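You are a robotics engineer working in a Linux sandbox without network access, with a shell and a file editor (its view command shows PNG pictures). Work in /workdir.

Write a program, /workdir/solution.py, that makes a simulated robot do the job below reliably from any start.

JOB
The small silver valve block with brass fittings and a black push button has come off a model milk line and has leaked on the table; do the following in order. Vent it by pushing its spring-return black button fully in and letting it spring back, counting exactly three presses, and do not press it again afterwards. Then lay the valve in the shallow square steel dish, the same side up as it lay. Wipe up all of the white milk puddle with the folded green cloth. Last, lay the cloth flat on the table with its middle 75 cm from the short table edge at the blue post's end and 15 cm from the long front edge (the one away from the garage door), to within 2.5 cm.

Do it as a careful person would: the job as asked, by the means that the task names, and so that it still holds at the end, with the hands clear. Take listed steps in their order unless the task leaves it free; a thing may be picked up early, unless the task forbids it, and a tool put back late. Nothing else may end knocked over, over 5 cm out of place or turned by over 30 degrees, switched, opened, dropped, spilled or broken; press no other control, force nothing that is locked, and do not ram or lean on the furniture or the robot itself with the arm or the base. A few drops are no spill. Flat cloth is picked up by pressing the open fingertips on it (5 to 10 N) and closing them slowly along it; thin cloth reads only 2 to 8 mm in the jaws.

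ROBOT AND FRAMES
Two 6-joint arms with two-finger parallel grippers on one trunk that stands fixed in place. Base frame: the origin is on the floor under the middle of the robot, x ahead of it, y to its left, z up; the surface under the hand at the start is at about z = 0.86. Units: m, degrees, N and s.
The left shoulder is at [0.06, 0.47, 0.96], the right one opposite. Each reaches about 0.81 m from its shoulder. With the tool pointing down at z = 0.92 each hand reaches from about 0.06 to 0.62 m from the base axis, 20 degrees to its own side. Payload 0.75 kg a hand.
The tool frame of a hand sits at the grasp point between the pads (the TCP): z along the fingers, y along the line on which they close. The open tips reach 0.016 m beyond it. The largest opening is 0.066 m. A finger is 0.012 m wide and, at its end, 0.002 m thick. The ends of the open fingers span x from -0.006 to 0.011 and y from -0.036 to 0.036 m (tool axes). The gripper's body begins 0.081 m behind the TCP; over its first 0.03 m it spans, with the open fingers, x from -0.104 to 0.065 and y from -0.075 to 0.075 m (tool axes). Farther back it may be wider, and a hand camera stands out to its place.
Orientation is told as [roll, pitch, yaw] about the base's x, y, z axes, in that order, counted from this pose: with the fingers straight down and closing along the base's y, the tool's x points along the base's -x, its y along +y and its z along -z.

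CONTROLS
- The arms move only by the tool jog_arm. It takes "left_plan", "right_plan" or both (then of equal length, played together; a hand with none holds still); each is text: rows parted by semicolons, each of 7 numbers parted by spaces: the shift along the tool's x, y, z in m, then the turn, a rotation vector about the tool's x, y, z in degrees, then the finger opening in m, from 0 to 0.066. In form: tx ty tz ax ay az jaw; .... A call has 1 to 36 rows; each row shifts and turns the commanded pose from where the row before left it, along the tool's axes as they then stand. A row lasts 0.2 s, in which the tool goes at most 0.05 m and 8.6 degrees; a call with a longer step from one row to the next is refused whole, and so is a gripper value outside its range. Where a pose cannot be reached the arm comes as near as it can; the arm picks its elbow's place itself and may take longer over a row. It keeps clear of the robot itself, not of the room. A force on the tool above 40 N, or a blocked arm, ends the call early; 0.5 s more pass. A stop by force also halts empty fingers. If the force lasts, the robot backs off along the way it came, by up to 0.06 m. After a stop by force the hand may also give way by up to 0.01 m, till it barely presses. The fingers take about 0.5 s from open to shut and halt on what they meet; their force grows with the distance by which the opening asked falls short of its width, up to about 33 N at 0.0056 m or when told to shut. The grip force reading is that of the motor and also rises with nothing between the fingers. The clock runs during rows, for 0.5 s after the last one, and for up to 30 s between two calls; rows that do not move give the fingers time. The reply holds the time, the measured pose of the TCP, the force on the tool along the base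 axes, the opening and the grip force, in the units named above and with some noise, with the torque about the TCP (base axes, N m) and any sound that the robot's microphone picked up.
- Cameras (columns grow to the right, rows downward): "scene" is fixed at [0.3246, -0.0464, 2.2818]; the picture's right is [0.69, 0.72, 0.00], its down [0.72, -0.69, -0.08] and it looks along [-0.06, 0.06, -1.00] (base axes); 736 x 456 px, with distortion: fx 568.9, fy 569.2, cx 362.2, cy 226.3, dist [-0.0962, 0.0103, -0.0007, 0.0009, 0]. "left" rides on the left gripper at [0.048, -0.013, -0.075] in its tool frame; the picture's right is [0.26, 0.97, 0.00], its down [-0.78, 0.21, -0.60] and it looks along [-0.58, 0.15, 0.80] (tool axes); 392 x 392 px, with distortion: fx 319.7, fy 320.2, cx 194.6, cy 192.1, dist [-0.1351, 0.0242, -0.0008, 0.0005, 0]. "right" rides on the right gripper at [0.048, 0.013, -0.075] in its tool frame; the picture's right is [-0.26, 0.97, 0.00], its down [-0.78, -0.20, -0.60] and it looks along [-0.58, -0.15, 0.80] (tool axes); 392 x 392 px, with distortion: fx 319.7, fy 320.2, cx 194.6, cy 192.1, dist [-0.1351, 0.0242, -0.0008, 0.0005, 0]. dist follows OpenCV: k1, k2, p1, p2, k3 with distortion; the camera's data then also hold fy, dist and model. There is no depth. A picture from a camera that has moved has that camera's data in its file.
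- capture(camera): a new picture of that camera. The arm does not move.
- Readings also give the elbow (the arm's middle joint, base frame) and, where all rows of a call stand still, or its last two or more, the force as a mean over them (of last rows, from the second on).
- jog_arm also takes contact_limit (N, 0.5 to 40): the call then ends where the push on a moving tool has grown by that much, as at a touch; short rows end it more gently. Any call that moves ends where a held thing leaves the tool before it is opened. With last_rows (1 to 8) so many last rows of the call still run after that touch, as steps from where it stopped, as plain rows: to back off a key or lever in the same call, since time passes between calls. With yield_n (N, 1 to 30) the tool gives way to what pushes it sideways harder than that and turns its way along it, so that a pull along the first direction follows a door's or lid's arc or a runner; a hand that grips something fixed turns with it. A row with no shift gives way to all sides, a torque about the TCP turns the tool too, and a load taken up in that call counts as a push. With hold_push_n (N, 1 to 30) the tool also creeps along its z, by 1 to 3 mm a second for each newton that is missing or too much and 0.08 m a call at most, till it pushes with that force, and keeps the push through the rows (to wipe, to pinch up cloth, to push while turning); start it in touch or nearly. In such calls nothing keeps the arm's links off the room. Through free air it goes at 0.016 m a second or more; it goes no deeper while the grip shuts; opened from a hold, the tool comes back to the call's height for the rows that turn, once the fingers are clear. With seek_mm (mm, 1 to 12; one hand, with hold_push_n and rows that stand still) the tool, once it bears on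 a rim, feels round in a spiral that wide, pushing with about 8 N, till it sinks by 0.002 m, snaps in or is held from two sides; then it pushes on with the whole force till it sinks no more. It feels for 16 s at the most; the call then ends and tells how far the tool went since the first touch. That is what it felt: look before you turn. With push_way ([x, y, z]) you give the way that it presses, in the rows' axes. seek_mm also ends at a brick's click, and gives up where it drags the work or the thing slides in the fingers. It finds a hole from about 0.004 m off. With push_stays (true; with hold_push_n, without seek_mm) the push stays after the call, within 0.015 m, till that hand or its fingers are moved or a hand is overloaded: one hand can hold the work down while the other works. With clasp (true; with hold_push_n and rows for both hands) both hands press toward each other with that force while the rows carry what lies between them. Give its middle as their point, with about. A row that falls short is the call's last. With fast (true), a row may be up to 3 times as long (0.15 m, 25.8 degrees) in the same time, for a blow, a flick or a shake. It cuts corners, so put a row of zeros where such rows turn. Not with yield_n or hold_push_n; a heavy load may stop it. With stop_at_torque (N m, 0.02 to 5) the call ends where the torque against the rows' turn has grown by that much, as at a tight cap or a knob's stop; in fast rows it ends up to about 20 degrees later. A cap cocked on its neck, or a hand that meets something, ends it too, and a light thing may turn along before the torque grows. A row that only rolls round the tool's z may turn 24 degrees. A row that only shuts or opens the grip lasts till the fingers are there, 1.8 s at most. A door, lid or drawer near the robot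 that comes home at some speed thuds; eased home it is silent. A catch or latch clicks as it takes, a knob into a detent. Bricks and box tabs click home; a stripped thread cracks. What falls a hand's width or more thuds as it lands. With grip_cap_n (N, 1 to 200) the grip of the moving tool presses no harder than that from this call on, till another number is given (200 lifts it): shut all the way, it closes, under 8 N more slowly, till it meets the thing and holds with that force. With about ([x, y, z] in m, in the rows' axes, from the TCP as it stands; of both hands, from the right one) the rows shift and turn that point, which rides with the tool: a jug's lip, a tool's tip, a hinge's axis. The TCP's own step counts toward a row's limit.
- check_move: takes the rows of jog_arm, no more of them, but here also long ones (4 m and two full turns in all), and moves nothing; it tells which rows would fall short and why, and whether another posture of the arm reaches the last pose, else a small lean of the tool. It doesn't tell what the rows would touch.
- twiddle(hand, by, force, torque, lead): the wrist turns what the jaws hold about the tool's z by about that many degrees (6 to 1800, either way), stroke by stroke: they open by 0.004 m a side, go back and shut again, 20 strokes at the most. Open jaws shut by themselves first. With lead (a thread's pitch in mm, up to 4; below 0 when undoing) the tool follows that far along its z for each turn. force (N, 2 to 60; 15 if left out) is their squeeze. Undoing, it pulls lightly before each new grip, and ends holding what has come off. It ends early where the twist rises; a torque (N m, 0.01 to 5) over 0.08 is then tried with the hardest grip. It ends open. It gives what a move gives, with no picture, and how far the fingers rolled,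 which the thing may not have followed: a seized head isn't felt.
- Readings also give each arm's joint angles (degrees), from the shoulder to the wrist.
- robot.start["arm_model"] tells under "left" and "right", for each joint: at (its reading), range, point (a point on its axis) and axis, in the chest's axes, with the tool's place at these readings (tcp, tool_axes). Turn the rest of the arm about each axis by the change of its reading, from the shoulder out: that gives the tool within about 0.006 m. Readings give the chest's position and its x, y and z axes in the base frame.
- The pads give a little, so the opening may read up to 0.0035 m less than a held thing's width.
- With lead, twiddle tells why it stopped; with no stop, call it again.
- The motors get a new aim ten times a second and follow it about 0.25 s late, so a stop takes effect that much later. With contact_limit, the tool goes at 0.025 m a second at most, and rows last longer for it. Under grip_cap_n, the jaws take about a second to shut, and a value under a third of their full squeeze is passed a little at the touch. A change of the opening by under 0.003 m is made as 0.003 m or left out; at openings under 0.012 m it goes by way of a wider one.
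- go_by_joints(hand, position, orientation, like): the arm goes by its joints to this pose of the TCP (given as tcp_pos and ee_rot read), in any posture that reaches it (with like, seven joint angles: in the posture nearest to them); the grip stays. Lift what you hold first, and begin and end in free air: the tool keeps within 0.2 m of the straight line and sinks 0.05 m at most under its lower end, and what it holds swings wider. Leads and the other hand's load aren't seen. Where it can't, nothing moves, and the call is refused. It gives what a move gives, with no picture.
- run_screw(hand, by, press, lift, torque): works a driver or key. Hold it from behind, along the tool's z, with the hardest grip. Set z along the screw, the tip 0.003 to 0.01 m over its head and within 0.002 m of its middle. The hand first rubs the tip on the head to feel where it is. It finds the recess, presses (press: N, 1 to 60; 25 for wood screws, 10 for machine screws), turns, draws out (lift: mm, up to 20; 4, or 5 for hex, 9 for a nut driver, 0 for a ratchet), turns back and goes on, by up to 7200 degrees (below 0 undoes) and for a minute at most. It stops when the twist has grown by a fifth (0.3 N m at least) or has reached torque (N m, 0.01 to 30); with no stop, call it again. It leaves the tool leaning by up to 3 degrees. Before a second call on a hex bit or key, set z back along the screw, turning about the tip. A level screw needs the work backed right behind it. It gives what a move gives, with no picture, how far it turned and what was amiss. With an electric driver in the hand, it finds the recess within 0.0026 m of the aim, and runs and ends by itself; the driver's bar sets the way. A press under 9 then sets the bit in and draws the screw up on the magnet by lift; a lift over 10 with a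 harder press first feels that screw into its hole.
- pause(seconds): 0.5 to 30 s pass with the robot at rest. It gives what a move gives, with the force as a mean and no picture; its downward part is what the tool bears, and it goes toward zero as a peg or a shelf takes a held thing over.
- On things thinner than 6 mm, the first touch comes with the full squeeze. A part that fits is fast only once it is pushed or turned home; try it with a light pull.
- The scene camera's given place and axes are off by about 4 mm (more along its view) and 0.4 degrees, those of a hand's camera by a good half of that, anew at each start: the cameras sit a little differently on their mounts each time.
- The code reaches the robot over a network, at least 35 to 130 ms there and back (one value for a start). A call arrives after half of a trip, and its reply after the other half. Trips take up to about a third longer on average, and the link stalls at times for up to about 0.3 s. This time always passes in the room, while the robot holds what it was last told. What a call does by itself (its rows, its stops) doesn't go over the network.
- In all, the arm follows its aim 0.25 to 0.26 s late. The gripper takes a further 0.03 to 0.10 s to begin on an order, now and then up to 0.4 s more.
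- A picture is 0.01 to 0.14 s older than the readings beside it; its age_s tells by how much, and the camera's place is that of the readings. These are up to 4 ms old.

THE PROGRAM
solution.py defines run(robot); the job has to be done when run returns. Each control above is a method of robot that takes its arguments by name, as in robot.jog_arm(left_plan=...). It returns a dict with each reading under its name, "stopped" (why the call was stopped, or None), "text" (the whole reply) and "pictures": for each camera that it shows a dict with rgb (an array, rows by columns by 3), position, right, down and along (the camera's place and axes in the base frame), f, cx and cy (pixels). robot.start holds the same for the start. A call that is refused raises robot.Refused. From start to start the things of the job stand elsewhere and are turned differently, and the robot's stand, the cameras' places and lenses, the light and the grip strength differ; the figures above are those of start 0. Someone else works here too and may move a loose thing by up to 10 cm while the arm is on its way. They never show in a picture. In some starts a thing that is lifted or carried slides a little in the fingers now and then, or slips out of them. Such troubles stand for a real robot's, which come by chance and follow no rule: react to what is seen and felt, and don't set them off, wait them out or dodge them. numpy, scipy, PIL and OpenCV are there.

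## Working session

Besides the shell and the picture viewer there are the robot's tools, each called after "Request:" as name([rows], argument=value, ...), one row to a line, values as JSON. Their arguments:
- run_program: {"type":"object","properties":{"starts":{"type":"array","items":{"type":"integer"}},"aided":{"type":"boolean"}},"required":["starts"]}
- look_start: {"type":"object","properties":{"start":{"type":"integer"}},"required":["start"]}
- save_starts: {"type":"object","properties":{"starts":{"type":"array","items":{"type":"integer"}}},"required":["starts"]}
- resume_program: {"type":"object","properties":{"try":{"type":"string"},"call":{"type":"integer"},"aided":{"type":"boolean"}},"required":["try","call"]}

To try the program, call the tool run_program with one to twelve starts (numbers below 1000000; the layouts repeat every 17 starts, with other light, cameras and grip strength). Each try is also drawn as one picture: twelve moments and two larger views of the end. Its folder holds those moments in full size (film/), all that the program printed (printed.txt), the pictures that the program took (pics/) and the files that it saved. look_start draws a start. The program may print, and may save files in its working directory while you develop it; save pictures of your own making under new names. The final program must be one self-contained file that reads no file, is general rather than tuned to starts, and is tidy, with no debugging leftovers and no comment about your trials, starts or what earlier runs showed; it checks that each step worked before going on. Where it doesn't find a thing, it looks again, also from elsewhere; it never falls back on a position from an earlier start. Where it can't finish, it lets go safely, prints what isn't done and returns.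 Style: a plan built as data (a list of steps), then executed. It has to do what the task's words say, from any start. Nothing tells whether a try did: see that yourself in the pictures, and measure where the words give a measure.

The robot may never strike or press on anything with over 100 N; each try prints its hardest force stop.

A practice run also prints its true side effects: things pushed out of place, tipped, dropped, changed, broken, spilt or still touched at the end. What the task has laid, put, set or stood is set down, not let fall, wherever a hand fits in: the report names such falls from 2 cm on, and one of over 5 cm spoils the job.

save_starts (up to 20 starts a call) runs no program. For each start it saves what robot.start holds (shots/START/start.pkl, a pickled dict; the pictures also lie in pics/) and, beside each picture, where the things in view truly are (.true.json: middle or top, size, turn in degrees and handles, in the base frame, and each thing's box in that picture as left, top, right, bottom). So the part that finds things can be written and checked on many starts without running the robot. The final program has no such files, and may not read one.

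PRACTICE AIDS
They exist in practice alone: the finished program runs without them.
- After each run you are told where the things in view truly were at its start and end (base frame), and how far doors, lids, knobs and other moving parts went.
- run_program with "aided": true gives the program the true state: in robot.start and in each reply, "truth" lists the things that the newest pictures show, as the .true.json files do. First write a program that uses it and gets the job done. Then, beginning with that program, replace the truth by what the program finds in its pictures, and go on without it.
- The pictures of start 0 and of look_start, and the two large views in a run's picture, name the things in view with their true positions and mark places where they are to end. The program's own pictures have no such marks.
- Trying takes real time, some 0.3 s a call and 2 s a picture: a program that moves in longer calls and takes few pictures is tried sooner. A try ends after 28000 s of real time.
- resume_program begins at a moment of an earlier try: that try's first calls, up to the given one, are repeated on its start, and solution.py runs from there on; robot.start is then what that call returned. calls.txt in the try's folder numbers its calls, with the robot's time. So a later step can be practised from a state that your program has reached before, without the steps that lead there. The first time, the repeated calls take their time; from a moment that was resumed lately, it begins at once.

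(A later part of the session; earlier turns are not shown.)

```bash
cd /workdir && cat mk.sh && md5sum solution.py && wc -l src/*.py && cat src/a_base.py
```

```text
cd /workdir; cat src/a_base.py src/b_valve.py src/c_find.py src/d_job.py "$@" > solution.py; python3 -c "import ast;ast.parse(open('solution.py').read())"
72fa43f85696047196f1755905609baf  solution.py
  308 src/a_base.py
  137 src/b_valve.py
  166 src/c_find.py
  401 src/d_job.py
 1012 total
"""Vent the valve, lay it in the dish, wipe up the milk and lay the cloth in its place."""
from collections import namedtuple

import cv2
import numpy as np
from scipy import ndimage, optimize
from scipy.spatial.transform import Rotation

TABLE_Z = 0.86
OPEN = 0.066
DOWN = np.diag([-1.0, 1.0, -1.0])
UP = np.array([0.0, 0.0, 1.0])


class Trouble(Exception):
    """A step cannot be finished."""


def turn(vector):
    return Rotation.from_rotvec(vector, degrees=True).as_matrix()


def turn_of(matrix):
    return Rotation.from_matrix(matrix).as_rotvec(degrees=True)


def spin(yaw):
    return turn([0.0, 0.0, yaw])


def tool_axes(roll=0.0, pitch=0.0, yaw=0.0):
    return Rotation.from_euler("xyz", [roll, pitch, yaw], degrees=True).as_matrix() @ DOWN


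def bearing(vector):
    return np.degrees(np.arctan2(vector[1], vector[0]))


def heading(axes):
    return bearing(axes[:, 0])


def wrap(angle, period=360.0):
    return (angle + period / 2) % period - period / 2


def at(xy, height):
    """The point that lies so high above a place on the table."""
    return np.array([xy[0], xy[1], TABLE_Z + height])


def apart(one, other):
    """The distance between two places, seen from above."""
    return np.linalg.norm(np.asarray(one)[..., :2] - np.asarray(other)[..., :2], axis=-1)


def blur(image, sigma):
    return cv2.GaussianBlur(image.astype(np.float32), (0, 0), sigma)


def disc(radius):
    return cv2.getStructuringElement(cv2.MORPH_ELLIPSE, (2 * radius + 1, 2 * radius + 1))


# ---------------------------------------------------------------- cameras

class Grid:
    """A top view of a part of the table: rows run along x, columns along y."""

    def __init__(self, low, high, step):
        self.low, self.step = np.array(low[:2], float), step
        self.x, self.y = np.meshgrid(np.arange(low[0], high[0], step),
                                     np.arange(low[1], high[1], step), indexing="ij")

    @classmethod
    def around(cls, middle, reach, step):
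        return cls(np.array(middle[:2]) - reach, np.array(middle[:2]) + reach, step)

    def place(self, cell):
        return self.low + np.asarray(cell) * self.step


class View:
    """A picture with its camera; `free` marks the pixels that the fingers do not hide."""

    def __init__(self, picture):
        self.rgb = np.asarray(picture["rgb"], np.float32)[..., :3]
        self.eye = np.array(picture["position"], float)
        self.axes = np.column_stack([picture["right"], picture["down"], picture["along"]])
        self.focal = np.array([picture["f"], picture.get("fy", picture["f"])])
        self.centre = np.array([picture["cx"], picture["cy"]])
        self.dist = np.array(picture.get("dist", np.zeros(5)), float)
        self.free = np.ones(self.rgb.shape[:2], np.float32)

    def project(self, points):
        local = (points - self.eye) @ self.axes
        depth = np.maximum(local[..., 2], 1e-3)
        x, y = local[..., 0] / depth, local[..., 1] / depth
        k1, k2, p1, p2, k3 = self.dist
        r2 = np.minimum(x * x + y * y, 2.0)
        gain = 1 + r2 * (k1 + r2 * (k2 + r2 * k3))
        bent = [x * gain + 2 * p1 * x * y + p2 * (r2 + 2 * x * x),
                y * gain + 2 * p2 * x * y + p1 * (r2 + 2 * y * y)]
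        return np.stack(bent, -1) * self.focal + self.centre

    def top_view(self, image, grid, height):
        """Lays an image of this camera out on a level plane; what is out of view is zero."""
        points = np.stack([grid.x, grid.y, np.full_like(grid.x, TABLE_Z + height)], -1)
        pixels = np.clip(self.project(points), -9, 9999).astype(np.float32)
        return cv2.remap(image, pixels[..., 0], pixels[..., 1], cv2.INTER_LINEAR)

    def hide(self, points, margin):
        outline = cv2.convexHull(np.clip(self.project(points), -9999, 9999).astype(np.int32))
        cv2.fillConvexPoly(self.free, outline, 0.0)
        cv2.polylines(self.free, [outline], True, 0.0, 2 * margin + 1)

    def balanced(self):
        """The picture's colours as multiples of its usual, grey surfaces."""
        colour = blur(self.rgb, 0.6) + 8
        level = colour.mean(2)
        plain = (level > np.percentile(level, 45)) & (colour[..., 1] < 1.2 * colour[..., 0])
        if plain.sum() < 500:
            plain = level >= np.median(level)
        return colour / np.median(colour[plain], 0)


# ---------------------------------------------------------------- arms

class Arm:
    """One arm. It keeps count of the commanded pose, which the soft joints trail."""

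    HAND_LENGTH, WRIST_RANGE = 0.2, 169
    TIP_CORNERS = np.array([[0.0085, -0.0337, 0.016], [0.0085, 0.0337, 0.016]])
    FINGER = [(0.016, (-0.001, 0.009), (0.001, 0.003)), (0.0, (-0.007, 0.013), (0.001, 0.008)),
              (-0.045, (-0.014, 0.027), (0.001, 0.03))]  # z, its x range, its y range from the pad

    def __init__(self, robot, side):
        self.robot, self.side, self.clicks, self.parked = robot, side, 0, False
        self.note(robot.start)
        self.aim, self.aim_axes, self.jaw = self.position, self.axes, OPEN
        self.shoulder = np.add(robot.start["chest position"], robot.start["arm_model"][side]["point"][1])
        view = View(robot.start["pictures"][side])
        self.camera_place = self.axes.T @ (view.eye - self.position)
        self.camera_axes = turn(turn_of(self.axes.T @ view.axes))
        self.camera_error = np.zeros(3)
        self.brightest = np.zeros_like(view.free)

    def note(self, reply):
        self.reply = reply
        self.position = np.array(reply[f"{self.side}_tcp_pos"], float)
        self.axes = tool_axes(*reply[f"{self.side}_ee_rot"])
        self.force = np.array(reply[f"{self.side}_contact_force"], float)
        self.width = float(reply[f"{self.side}_gripper_width"])
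        self.clicks += sum(line.count("click") for line in reply["text"].splitlines() if "heard" in line)

    def wrist(self, place, axes):
        """Where the wrist is, from the shoulder, with the tool in that pose."""
        return place - self.HAND_LENGTH * axes[:, 2] - self.shoulder

    def wrist_angle(self, place, axes):
        """The last joint's angle, but for its sign, in that pose."""
        return wrap(heading(axes @ DOWN) - bearing(self.wrist(place, axes)))

    def pose_at(self, point, axes, offset=(0, 0, 0), span=0.585):
        """The pose that has a point at this offset from the TCP, leaned outward as far as the arm's span needs."""
        sideways = spin(bearing(point - self.shoulder)) @ [0, -1, 0]
        for lean in range(40):
            leaned = turn(lean * sideways) @ axes
            place = point - leaned @ offset
            if np.linalg.norm(self.wrist(place, leaned)) < span:
                break
        return place, leaned

    def rows_to(self, place, axes, step, twist=8.0):
        """Rows along a straight line that ease to a halt, turning the way round that the wrist allows."""
        yaw = wrap(heading(axes) - heading(self.aim_axes))
        by_wrist = self.wrist_angle(place, axes) - self.wrist_angle(self.aim, self.aim_axes)
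        yaw += 360 * round((by_wrist - yaw) / 360)
        lean = turn_of((spin(yaw) @ self.aim_axes).T @ axes)
        shift = place - self.aim
        need = max(np.linalg.norm(shift) / step, (abs(yaw) + np.linalg.norm(lean)) / twist)
        shares = np.array([0.5] + [1.0] * int(need) + [0.5, 0.25] if need > 0.5 else [1.0])
        shares /= shares.sum()
        poses = [spin(yaw * done) @ self.aim_axes @ turn(lean * done) for done in np.r_[0, shares.cumsum()]]
        self.aim, self.aim_axes = np.array(place, float), axes
        return [[*(a.T @ shift * share), *turn_of(a.T @ b), self.jaw]
                for a, b, share in zip(poses, poses[1:], shares)] + self.rest(1)

    def rest(self, rows):
        return [[0.0] * 6 + [self.jaw]] * rows

    def play(self, rows, push=None):
        """Runs rows, bearing down with a force if one is given; False if the arm did not follow them."""
        options = {"hold_push_n": push, "push_way": (-UP @ self.aim_axes).tolist()} if push else {}
        for first in range(0, len(rows), 36):
            plan = "; ".join(" ".join(f"{v:.6f}" for v in row) for row in rows[first:first + 36])
            self.note(self.robot.jog_arm(**{f"{self.side}_plan": plan}, **options))
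            if self.reply["stopped"] or "out of reach" in self.reply["text"]:
                break
        else:
            if push:
                self.aim = np.r_[self.aim[:2], self.position[2]]
            if np.linalg.norm(self.aim - self.position) < 0.06:
                return True
        self.aim, self.aim_axes = self.position, self.axes
        return False

    def move(self, place, axes, step=0.04, twist=8.0):
        return self.play(self.rows_to(place, axes, step, twist))

    def reach(self, place, axes, within, step=0.02, twist=8.0):
        """Comes down on a pose, correcting the aim till the readings are there; False if it is held up."""
        for _ in range(10):
            off, skew, height = place - self.position, turn_of(axes @ self.axes.T), self.position[2]
            if np.abs(off * [1, 1, 0.6]).max() < within and np.abs(skew).max() < 1.0:
                break
            if np.linalg.norm(off) > 0.015:
                off[2] += 0.004
            aim = place + np.clip(self.aim + off - place, [-0.025, -0.025, -0.018], [0.025, 0.025, 0.04])
            if not self.move(aim, turn(skew) @ self.aim_axes, step, twist):
                return False
            if place[2] < height < self.position[2] + 0.001 and (self.force[2] > 15 or aim[2] < height - 0.02):
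                self.move(np.r_[aim[:2], height + 0.006], self.aim_axes, step)
                return False
        return True

    def touch_down(self, push):
        """Sinks till it bears on something with that force."""
        for _ in range(4):
            height = self.position[2]
            self.play(self.rest(8), push)
            if height - self.position[2] < 0.004 and self.force[2] > push:
                return

    def set_down(self, drop):
        """Sinks straight down by at most so much, till what it holds rests on something."""
        lowest = self.position[2] - drop
        for _ in range(16):
            left = self.position[2] - lowest
            if left < 0 or self.force[2] > 7 + 500 * left or not self.move(self.aim - 0.004 * UP, self.aim_axes):
                return

    def lift(self, height):
        """Goes straight up till the TCP is at least so high above the table."""
        if self.position[2] < TABLE_Z + height:
            self.reach(*self.pose_at(at(self.position, height), self.axes), 0.006)

    def swing(self, angles):
        """Passes round the shoulder, well above the table, by these angles outward from straight ahead."""
        for angle in angles:
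            axes = spin(angle * np.sign(self.shoulder[1]))
            if not any(self.move(at(self.shoulder + 0.27 * axes[:, 0], 0.24), axes @ DOWN, step)
                       for step in (0.04, 0.02)):
                raise Trouble(f"the {self.side} arm is blocked")

    def park(self):
        if not self.parked:
            self.lift(0.08)
            self.swing([0, 50, 100])
            self.parked = True

    def unpark(self):
        if self.parked:
            self.parked = False
            self.swing([50, 0])

    def grip(self, jaw, rows=1):
        """Brings the fingers to an opening over so many rows, and lets them come to rest."""
        openings = np.linspace(np.clip(self.width, 0, OPEN), jaw, rows + 1)[1:]
        self.jaw = jaw
        self.play([[0.0] * 6 + [opening] for opening in openings] + self.rest(2))
        for _ in range(2):
            if self.reply["stopped"]:
                self.play(self.rest(3))

    def look(self):
        view = View(self.robot.capture(camera=self.side)["pictures"][self.side])
        self.axes = turn(turn_of(view.axes @ self.camera_axes.T))
        self.position = view.eye - self.axes @ self.camera_place
        if self.width > OPEN - 0.0005:
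            self.sight_fingertips(view)
        view.eye = view.eye + self.axes @ self.camera_error
        for sign in (-1, 1):
            finger = [[x, sign * (self.width / 2 + y), z] for z, xs, ys in self.FINGER for x in xs for y in ys]
            view.hide(self.position + np.array(finger) @ self.axes.T, 5)
        return view

    def sight_fingertips(self, view):
        """Finds how the camera sits on its mount from the open fingertips, which are dark in every picture."""
        self.brightest = np.maximum(self.brightest, blur(view.rgb.mean(2), 0.7))

        def pixels(shift):
            return view.project(self.position + (self.TIP_CORNERS + shift) @ self.axes.T)

        seen = []
        for tip, outward in zip(pixels(0), pixels([[0.001, 0.0007, 0], [0.001, -0.0007, 0]]) - pixels(0)):
            x, y = tip.astype(int) - 22
            patch = cv2.resize(self.brightest[y:y + 44, x:x + 44], None, fx=5, fy=5, interpolation=cv2.INTER_CUBIC)
            dark = np.argwhere(patch < np.percentile(patch, [4, 70]).mean())[:, ::-1]
            out = dark @ outward / np.linalg.norm(outward)
            seen.append((dark[out > out.max() - 2].mean(0) - 2) / 5 + [x, y])
        slopes = np.column_stack([(pixels(-0.001 * way) - pixels(0)).ravel() for way in np.eye(3)])
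        miss = (np.array(seen) - pixels(0)).ravel()
        error = np.linalg.lstsq(slopes, miss, rcond=None)[0]
        if np.abs(slopes @ error - miss).max() < 2 and np.abs(miss).max() < 19:
            self.camera_error = error / 1000
```

```bash
cd /workdir && cat src/d_job.py
```

```text
# ---------------------------------------------------------------- the job
# A grasp is the place between the pads in the valve's frame (mm), the opening to come with, the width
# when shut, and the tool's turns from the valve, best first. The valve is longer than the fingers
# open, so the button is pressed by a slanting squeeze against the root of the single fitting.

Grasp = namedtuple("Grasp", "spot opening width yaws")
SQUEEZE = Grasp((40.5, 22.3, 8.0), OPEN, 0.049, (-109, 71))
HOLDS = [Grasp((18.5, -28.0, 6.0), 0.05, 0.031, (90, 84, 96, 78, 102)),
         Grasp((21.0, 34.0, 6.0), 0.032, 0.011, (-90, -84, -96, -78, -102))]
PRESSES = 3
PAD_X, CARRY_HEIGHT, WIPE_PUSH = 0.003, 0.024, 7
CLOTH_GOAL = np.array([0.15, 0.75])  # from the front edge, from the short edge
STRIP_DEPTH = 0.275                  # how far from the front edge the table is clear
EDGE_LIP = 0.005                     # how far the short edge lies beyond the bright top's border


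class Job:
    def __init__(self, robot):
        self.robot = robot
        self.left, self.right = Arm(robot, "left"), Arm(robot, "right")
        self.front = self.short = self.valve = self.dish = self.cloth = self.puddle = None
        self.landmark = self.scene_hidden = self.grasp = self.rest_z = None

    # ------------------------------------------------------------ looking

    def use(self, arm):
        (self.right if arm is self.left else self.left).park()
        arm.unpark()
        return arm

    def overview(self):
        self.left.park()
        self.right.park()
        return View(self.robot.capture(camera="scene")["pictures"]["scene"])

    def look_from_above(self, y):
        """A hand camera's picture from high over a part of the clear strip, which runs between the fingers."""
        arm = self.use(self.left if y > 0 else self.right)
        eye = at([0.25, np.copysign(np.clip(abs(y), 0.15, 0.4), y)], 0.52)
        along = at([0.34, y], 0) - eye
        right = np.cross([-0.4, np.copysign(1, y), 0], along)
        axes = np.column_stack([right, np.cross(along, right), along])
        axes = axes / np.linalg.norm(axes, axis=0) @ arm.camera_axes.T
        arm.lift(0.08)
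        arm.swing([0])
        arm.reach(eye - axes @ arm.camera_place, axes, 0.01, step=0.04)
        view = arm.look()
        arm.swing([0])
        return self.anchored(view)

    def anchored(self, view):
        """Corrects a hand camera's pose, so that the front edge and the dish show where they were first seen."""
        edge = find_front_edge(view)
        if edge:
            inside = edge.offset - view.eye[:2] @ edge.outward
            front = self.front or Edge(edge.length, np.array([-1.0, 0.0]), inside - view.eye[0])
            view.axes = spin(bearing(front.outward) - bearing(edge.outward)) @ view.axes
            view.eye[:2] += (front.offset - view.eye[:2] @ front.outward - inside) * front.outward
        dish = self.landmark and spot_dish(view, Grid.around(self.landmark.origin, 0.15, 0.002))
        if dish and apart(dish.origin, self.landmark.origin) < 0.07:
            view.eye[1] += self.landmark.origin[1] - dish.origin[1]
        return view

    def find(self, name, finder, view=None):
        """Looks with the scene camera, and failing that with the hands from several places."""
        found = finder(view or self.overview())
        for y in (0.45, 0.15, 0.07, -0.1, -0.35, 0.58):
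            if found is None:
                found = finder(self.look_from_above(y))
        if found is None:
            raise Trouble(f"the {name} was not found")
        return found

    def from_edges(self, places):
        """How far places are from the front edge and from the short edge."""
        return np.stack([edge.offset - places[..., :2] @ edge.outward for edge in (self.front, self.short)], -1)

    def milk_in(self, view, grid):
        """The patches of milk on the clear strip of the table, largest first."""
        return [patch for patch in find_milk(view, grid)
                if 0.02 < self.front.offset - patch.mean(0) @ self.front.outward < STRIP_DEPTH
                and apart(patch.mean(0), self.dish.origin) > 0.09]

    def survey(self):
        def short_edge(view):
            grid = Grid([0.15, self.dish.origin[1] + 0.09], [0.65, 0.95], 0.002)
            edge = find_edge(view, grid, bearing(self.front.outward) - 90, 1 if view is scene else 4)
            if edge.length > 0.06:
                outward = spin(-90)[:2, :2] @ self.front.outward
                abreast = crossing(self.front, edge, [CLOTH_GOAL[0], -EDGE_LIP])
                return Edge(edge.length, outward, abreast @ outward)

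        def puddle(view):
            patches = self.milk_in(view, Grid.around(self.valve.middle, 0.35, 0.002))
            return patches[0] if patches and len(patches[0]) > 800 else None

        scene = self.overview()
        self.front = self.find("table's front edge", find_front_edge, scene)
        self.dish = self.landmark = self.find("dish", lambda view: spot_dish(view, WORK_AREA), scene)
        self.short = self.find("table's short edge", short_edge, scene)
        self.valve = self.find("valve", lambda view: spot_valve(view, WORK_AREA), scene)
        self.puddle = self.find("puddle", puddle, scene)
        self.scene_hidden = puddle(scene) is None

    # ------------------------------------------------------------ the valve

    def sight_valve(self, view):
        """Brings the valve's pose up to date from a hand camera's picture; False if it doesn't show."""
        valve = fit_valve(view, self.valve)
        if valve is None:
            guess = spot_valve(view, Grid.around(self.valve.middle, 0.18, 0.002))
            valve = guess and fit_valve(view, guess)
        self.valve = valve or self.valve
        return valve is not None

    def view_valve(self, yaw):
        """Takes a close picture of the valve from above, searching for it if it has been moved."""
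        for again in range(4):
            arm = self.use(self.left)
            arm.lift(0.07)
            arm.grip(OPEN)
            arm.reach(*arm.pose_at(self.valve.middle, tool_axes(yaw=yaw + 40 * again), (-0.04, 0, 0.11)), 0.006, 0.04)
            view = arm.look()
            if self.sight_valve(view):
                return view
            self.valve = self.find("valve", lambda picture: spot_valve(picture, WORK_AREA))
        raise Trouble("the hand camera does not show the valve")

    def grasp_pose(self, grasp, yaw, height=0.0):
        return self.left.pose_at(self.valve.point(grasp.spot), self.valve.axes @ spin(yaw) @ DOWN, (PAD_X, 0, height))

    def grasp_yaw(self, grasp):
        return min(grasp.yaws, key=lambda yaw: max(Arm.WRIST_RANGE,
                                                   abs(self.left.wrist_angle(*self.grasp_pose(grasp, yaw)))))

    def room(self, places):
        """How far places are from the dish and from what stands behind the clear strip."""
        return np.minimum(STRIP_DEPTH - self.from_edges(places)[:, 0], apart(places, self.dish.origin) - 0.085)

    def room_for(self, grasp):
        corners = [[x, sign * (500 * grasp.opening + 8), 0] for x in (-8, 8) for sign in (-1, 1)]
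        return self.room(self.valve.point(grasp.spot + corners @ spin(grasp.yaws[0]).T)).min()

    def lies_handy(self):
        """Whether the tool can stand upright over the valve, with room for the fingers and for the valve's recoil."""
        upright = -self.grasp_pose(SQUEEZE, self.grasp_yaw(SQUEEZE))[1][:, 2] @ self.valve.axes[:, 2]
        return (upright > np.cos(np.radians(5.5)) and self.from_edges(self.valve.middle)[0] > 0.03
                and self.room_for(SQUEEZE) > 0 and self.room(self.valve.point(VALVE_POINTS)).min() > 0.01)

    def line_up(self, grasp, yaw, height, within):
        """Moves and looks till the fingers are there; False if they are held up or the valve has gone."""
        arm, held_up = self.left, 0
        for tries in range(5):
            held_up += not arm.reach(*self.grasp_pose(grasp, yaw, height), within)
            before = self.valve.point(VALVE_POINTS)
            if not self.sight_valve(arm.look()) or apart(before, self.valve.point(VALVE_POINTS)).max() > 0.02:
                break
            place, axes = self.grasp_pose(grasp, yaw, height)
            miss = np.abs((place - arm.position) @ axes * [1, 1, 0.5]).max() / within
            if max(miss, abs(turn_of(axes @ arm.axes.T)[2]) / 1.5) < 1.2 + 0.2 * tries:
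                return True
            if held_up > 1:
                break
        return False

    def close_in(self, grasp, choosy=False):
        """Brings the open fingers round the valve; False if that fails or, when choosy, the valve lies awkwardly."""
        for _ in range(2):
            self.view_valve(heading(self.valve.axes) + self.grasp_yaw(grasp))
            if choosy and not self.lies_handy():
                break
            yaw = self.grasp_yaw(grasp)
            if self.line_up(grasp, yaw, 0.035, 0.002):
                self.left.grip(grasp.opening)
                if self.line_up(grasp, yaw, 0.0, 0.001 if grasp is SQUEEZE else 0.002):
                    self.grasp = grasp
                    return True
        return False

    def press_button(self):
        """One squeeze and release; gives how often the button clicked home."""
        arm = self.left
        clicks = arm.clicks
        arm.grip(SQUEEZE.width - 0.007, 8)
        arm.grip(SQUEEZE.width + 0.003)  # the fingers catch the valve as it recoils
        arm.grip(OPEN, 3)
        self.sight_valve(arm.look())
        return arm.clicks - clicks

    def vent(self):
        presses, moved = 0, False
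        for _ in range(4 * PRESSES):
            moved = not self.close_in(SQUEEZE, choosy=not moved)
            if moved:
                self.shift_valve()
            else:
                presses += self.press_button()
            if presses >= PRESSES:
                break
        if presses != PRESSES:
            raise Trouble(f"the button went in {presses} times")

    def holding(self):
        return abs(self.left.width - self.grasp.width) < 0.006

    def carry(self, place, axes, within=0.003):
        """Moves the held valve's middle there, turned so; False if it has slipped out."""
        arm = self.left
        offset, lie = arm.axes.T @ (self.valve.middle - arm.position), arm.axes.T @ self.valve.axes
        arm.reach(*arm.pose_at(place, axes @ lie.T, offset), within, step=0.012, twist=5.0)
        axes = arm.axes @ lie
        self.valve = Valve(arm.position + arm.axes @ offset - axes @ VALVE_MIDDLE / 1000, axes)
        return self.holding()

    def pick_up_valve(self):
        grasps = sorted(HOLDS, key=lambda grasp: -min(self.room_for(grasp), 0.01))
        if not any(self.close_in(grasp) for grasp in 2 * grasps):
            raise Trouble("the fingers could not be brought round the valve")
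        self.rest_z = self.valve.middle[2]
        self.left.grip(0.0, 8)
        self.sight_valve(self.left.look())
        return self.holding() and self.carry(self.valve.middle + CARRY_HEIGHT * UP, self.valve.axes)

    def let_go(self):
        """Sets down what the left hand holds, and opens it."""
        if self.left.jaw == 0:
            if self.left.width > 0.004:
                self.left.set_down(self.valve.middle[2] - self.rest_z + 0.005)
            self.left.grip(min(OPEN, self.left.width + 0.014), 5)
        self.left.lift(0.07)
        self.left.grip(OPEN)

    def easiest_turn(self, place, yaws):
        """Of these headings for the held valve at a place, the one that turns the wrist least."""
        arm = self.left
        now = arm.wrist_angle(arm.position, arm.axes)

        def effort(yaw):
            change = spin(yaw - heading(self.valve.axes))
            angle = arm.wrist_angle(place + change @ (arm.position - self.valve.middle), change @ arm.axes)
            return abs(angle - now) + 10 * max(0, abs(angle) - 130)

        return min(yaws, key=effort)

    def shift_valve(self):
        """Moves the valve to the nearest roomy place at which the tool can stand upright over it."""
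        places = WORK_AREA.place(np.argwhere(WORK_AREA.x > 0)[::7])
        crowded = np.max([0.09 - self.from_edges(places)[:, 0], 0.09 - self.room(places),
                          apart(places, self.left.shoulder) - 0.5, 0.12 - apart(places, self.puddle.mean(0))], 0)
        place = places[np.argmin(apart(places, self.valve.middle) + 20 * np.maximum(crowded, 0))]
        if self.pick_up_valve():
            place = at(place, AXIS_HEIGHT + CARRY_HEIGHT)
            self.carry(place, spin(self.easiest_turn(place, range(0, 360, 10))))
        self.let_go()

    def carry_over_dish(self):
        """Brings the held valve over the dish's middle, along a diagonal; False if no dish shows there."""
        over = (AXIS_HEIGHT + CARRY_HEIGHT) * UP
        for _ in range(4):
            place = self.dish.origin + self.dish.axes @ over
            yaw = self.easiest_turn(place, heading(self.dish.axes) + np.arange(45, 360, 90))
            if not self.carry(place, self.dish.axes @ spin(yaw - heading(self.dish.axes))):
                return False
            view = self.left.look()
            self.sight_valve(view)
            view.hide(self.valve.point(VALVE_POINTS), 4)
            dish = fit_dish(view, self.dish)
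            if dish is None:
                return False
            self.dish = dish
            if apart(self.valve.middle, dish.origin + dish.axes @ over) < 0.005:
                break
        return True

    def valve_is_in_dish(self):
        view = self.view_valve(heading(self.left.axes @ DOWN))
        view.hide(self.valve.point(VALVE_POINTS), 4)
        dish = sight_dish(view, self.valve.middle)
        if dish is None:
            self.dish = self.find("dish", lambda picture: spot_dish(picture, WORK_AREA))
            self.valve = self.find("valve", lambda picture: spot_valve(picture, WORK_AREA))
        self.dish = dish or self.dish
        return np.abs((self.valve.point(VALVE_POINTS) - self.dish.origin) @ self.dish.axes)[:, :2].max() < DISH_ROOM

    def lay_valve_in_dish(self):
        wary = True
        for _ in range(7):
            if self.pick_up_valve():
                home = self.valve
                if not self.carry_over_dish() and self.holding() and wary:
                    self.carry(home.middle, home.axes)
                    wary = False
            self.let_go()
            if self.valve_is_in_dish():
                return
        raise Trouble("the valve does not lie in the dish")

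    # ------------------------------------------------------------ the cloth

    def cloth_for_right_hand(self):
        """The cloth's middle as the right hand's own camera has it from nearby."""
        arm = self.use(self.right)
        axes = tool_axes(yaw=bearing(self.cloth.middle - arm.shoulder[:2]))
        arm.reach(*arm.pose_at(at(self.cloth.middle, CLOTH_TOP), axes, (-0.07, -0.02, 0.15)), 0.006, 0.04)
        return (find_cloth(arm.look()) or self.cloth).middle

    def bear_on_cloth(self, farthest):
        """Presses the open fingertips on the cloth's middle; gives the tool's axes that square the cloth up."""
        for again in range(4):
            middle = self.cloth_for_right_hand() if self.scene_hidden != again % 2 else self.cloth.middle
            arm = self.use(self.right)
            upright = tool_axes(yaw=bearing(farthest - arm.shoulder[:2]))
            squared = arm.pose_at(at(farthest, CLOTH_TOP), upright, (PAD_X, 0, 0.016), span=0.56)[1]
            axes = spin(wrap(self.cloth.yaw - bearing(self.front.outward), 90)) @ squared
            touching = at(middle, CLOTH_TOP) - axes @ (PAD_X, 0, 0.016)
            arm.move(*arm.pose_at(touching + 0.07 * UP, axes))
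            arm.reach(touching + 0.02 * UP, axes, 0.003)
            if shows_cloth(arm.look(), Cloth(middle, self.cloth.yaw)):
                arm.touch_down(WIPE_PUSH)
                return spin(heading(squared) - heading(axes)) @ arm.aim_axes
            self.cloth = self.find("cloth", find_cloth)
        raise Trouble("the hand camera does not show the cloth")

    def slide_cloth(self, path):
        """Slides the cloth, square to the table, through places given from its edges; gives a new overview."""
        arm = self.right
        places = [crossing(self.front, self.short, distances) for distances in path]
        axes = self.bear_on_cloth(max(places + [self.cloth.middle], key=lambda place: apart(place, arm.shoulder)))
        offset = arm.axes.T @ (at(self.cloth.middle, CLOTH_TOP) - arm.position)
        for place in places + places[-1:]:
            shift = (at(place, 0) - axes @ offset - arm.position) * [1, 1, 0]
            if not arm.play(arm.rows_to(arm.aim + shift, axes, step=0.006, twist=3.0), WIPE_PUSH):
                break
        arm.move(np.r_[arm.position[:2], arm.aim[2]], arm.aim_axes)
        view = self.overview()
        self.cloth = self.find("cloth", find_cloth, view)
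        return view

    def strokes_over(self, milk):
        """A path that passes the cloth over the milk twice, well beyond it, and draws it off again."""
        spread = self.from_edges(milk)
        (near, first), (far, _) = spread.min(0), spread.max(0)
        lane = np.clip((near + far) / 2, CLOTH_HALF, STRIP_DEPTH - CLOTH_HALF - 0.012)
        start = self.from_edges(self.puddle)[:, 1].max() + 0.04 + CLOTH_HALF
        end = max(first - 0.045, self.from_edges(self.dish.origin)[1] + 0.105) + CLOTH_HALF
        return [(lane, start), (lane, end), (lane, end + 0.09), (lane, end), (lane, start)]

    def wipe(self):
        self.cloth = self.find("cloth", find_cloth)
        milk = self.puddle
        self.slide_cloth([(CLOTH_GOAL[0], self.strokes_over(milk)[0][1])])
        for _ in range(4):
            view = self.slide_cloth(self.strokes_over(milk))
            if self.scene_hidden:
                view = self.look_from_above(self.puddle[:, 1].mean() + 0.1)
            patches = [patch for patch in self.milk_in(view, Grid.around(self.puddle.mean(0), 0.2, 0.002))
                       if apart(patch.mean(0), self.puddle).min() < 0.07]
            if not patches:
                return
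            milk = np.vstack(patches)
        raise Trouble("some milk is left")

    def lay_cloth(self):
        extra = np.zeros(2)
        for _ in range(6):
            self.slide_cloth([CLOTH_GOAL + extra])
            miss = CLOTH_GOAL - self.from_edges(self.cloth.middle)
            if np.linalg.norm(miss) < 0.007:
                return
            extra = np.clip(miss / 2, -0.006, 0.006)
        if np.linalg.norm(miss) > 0.02:
            raise Trouble(f"the cloth lies {100 * np.linalg.norm(miss):.1f} cm from its place")

    def withdraw(self):
        """Lets go and lifts both hands clear, as far as the robot still allows."""
        for action in (self.let_go, lambda: self.right.lift(0.1)):
            try:
                action()
            except self.robot.Refused as refusal:
                print(f"A hand could not be withdrawn: {refusal}")


PLAN = [
    ("look over the table", Job.survey),
    ("press the button three times", Job.vent),
    ("lay the valve in the dish", Job.lay_valve_in_dish),
    ("wipe up the milk", Job.wipe),
    ("lay the cloth in its place", Job.lay_cloth),
]


def run(robot):
    job = Job(robot)
    for number, (name, step) in enumerate(PLAN):
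        try:
            step(job)
        except (Trouble, robot.Refused) as trouble:
            print(f"Stopped: {trouble}. Not done: {'; '.join(name for name, _ in PLAN[number:])}.")
            job.withdraw()
            return
        print(f"Done: {name}.")
```

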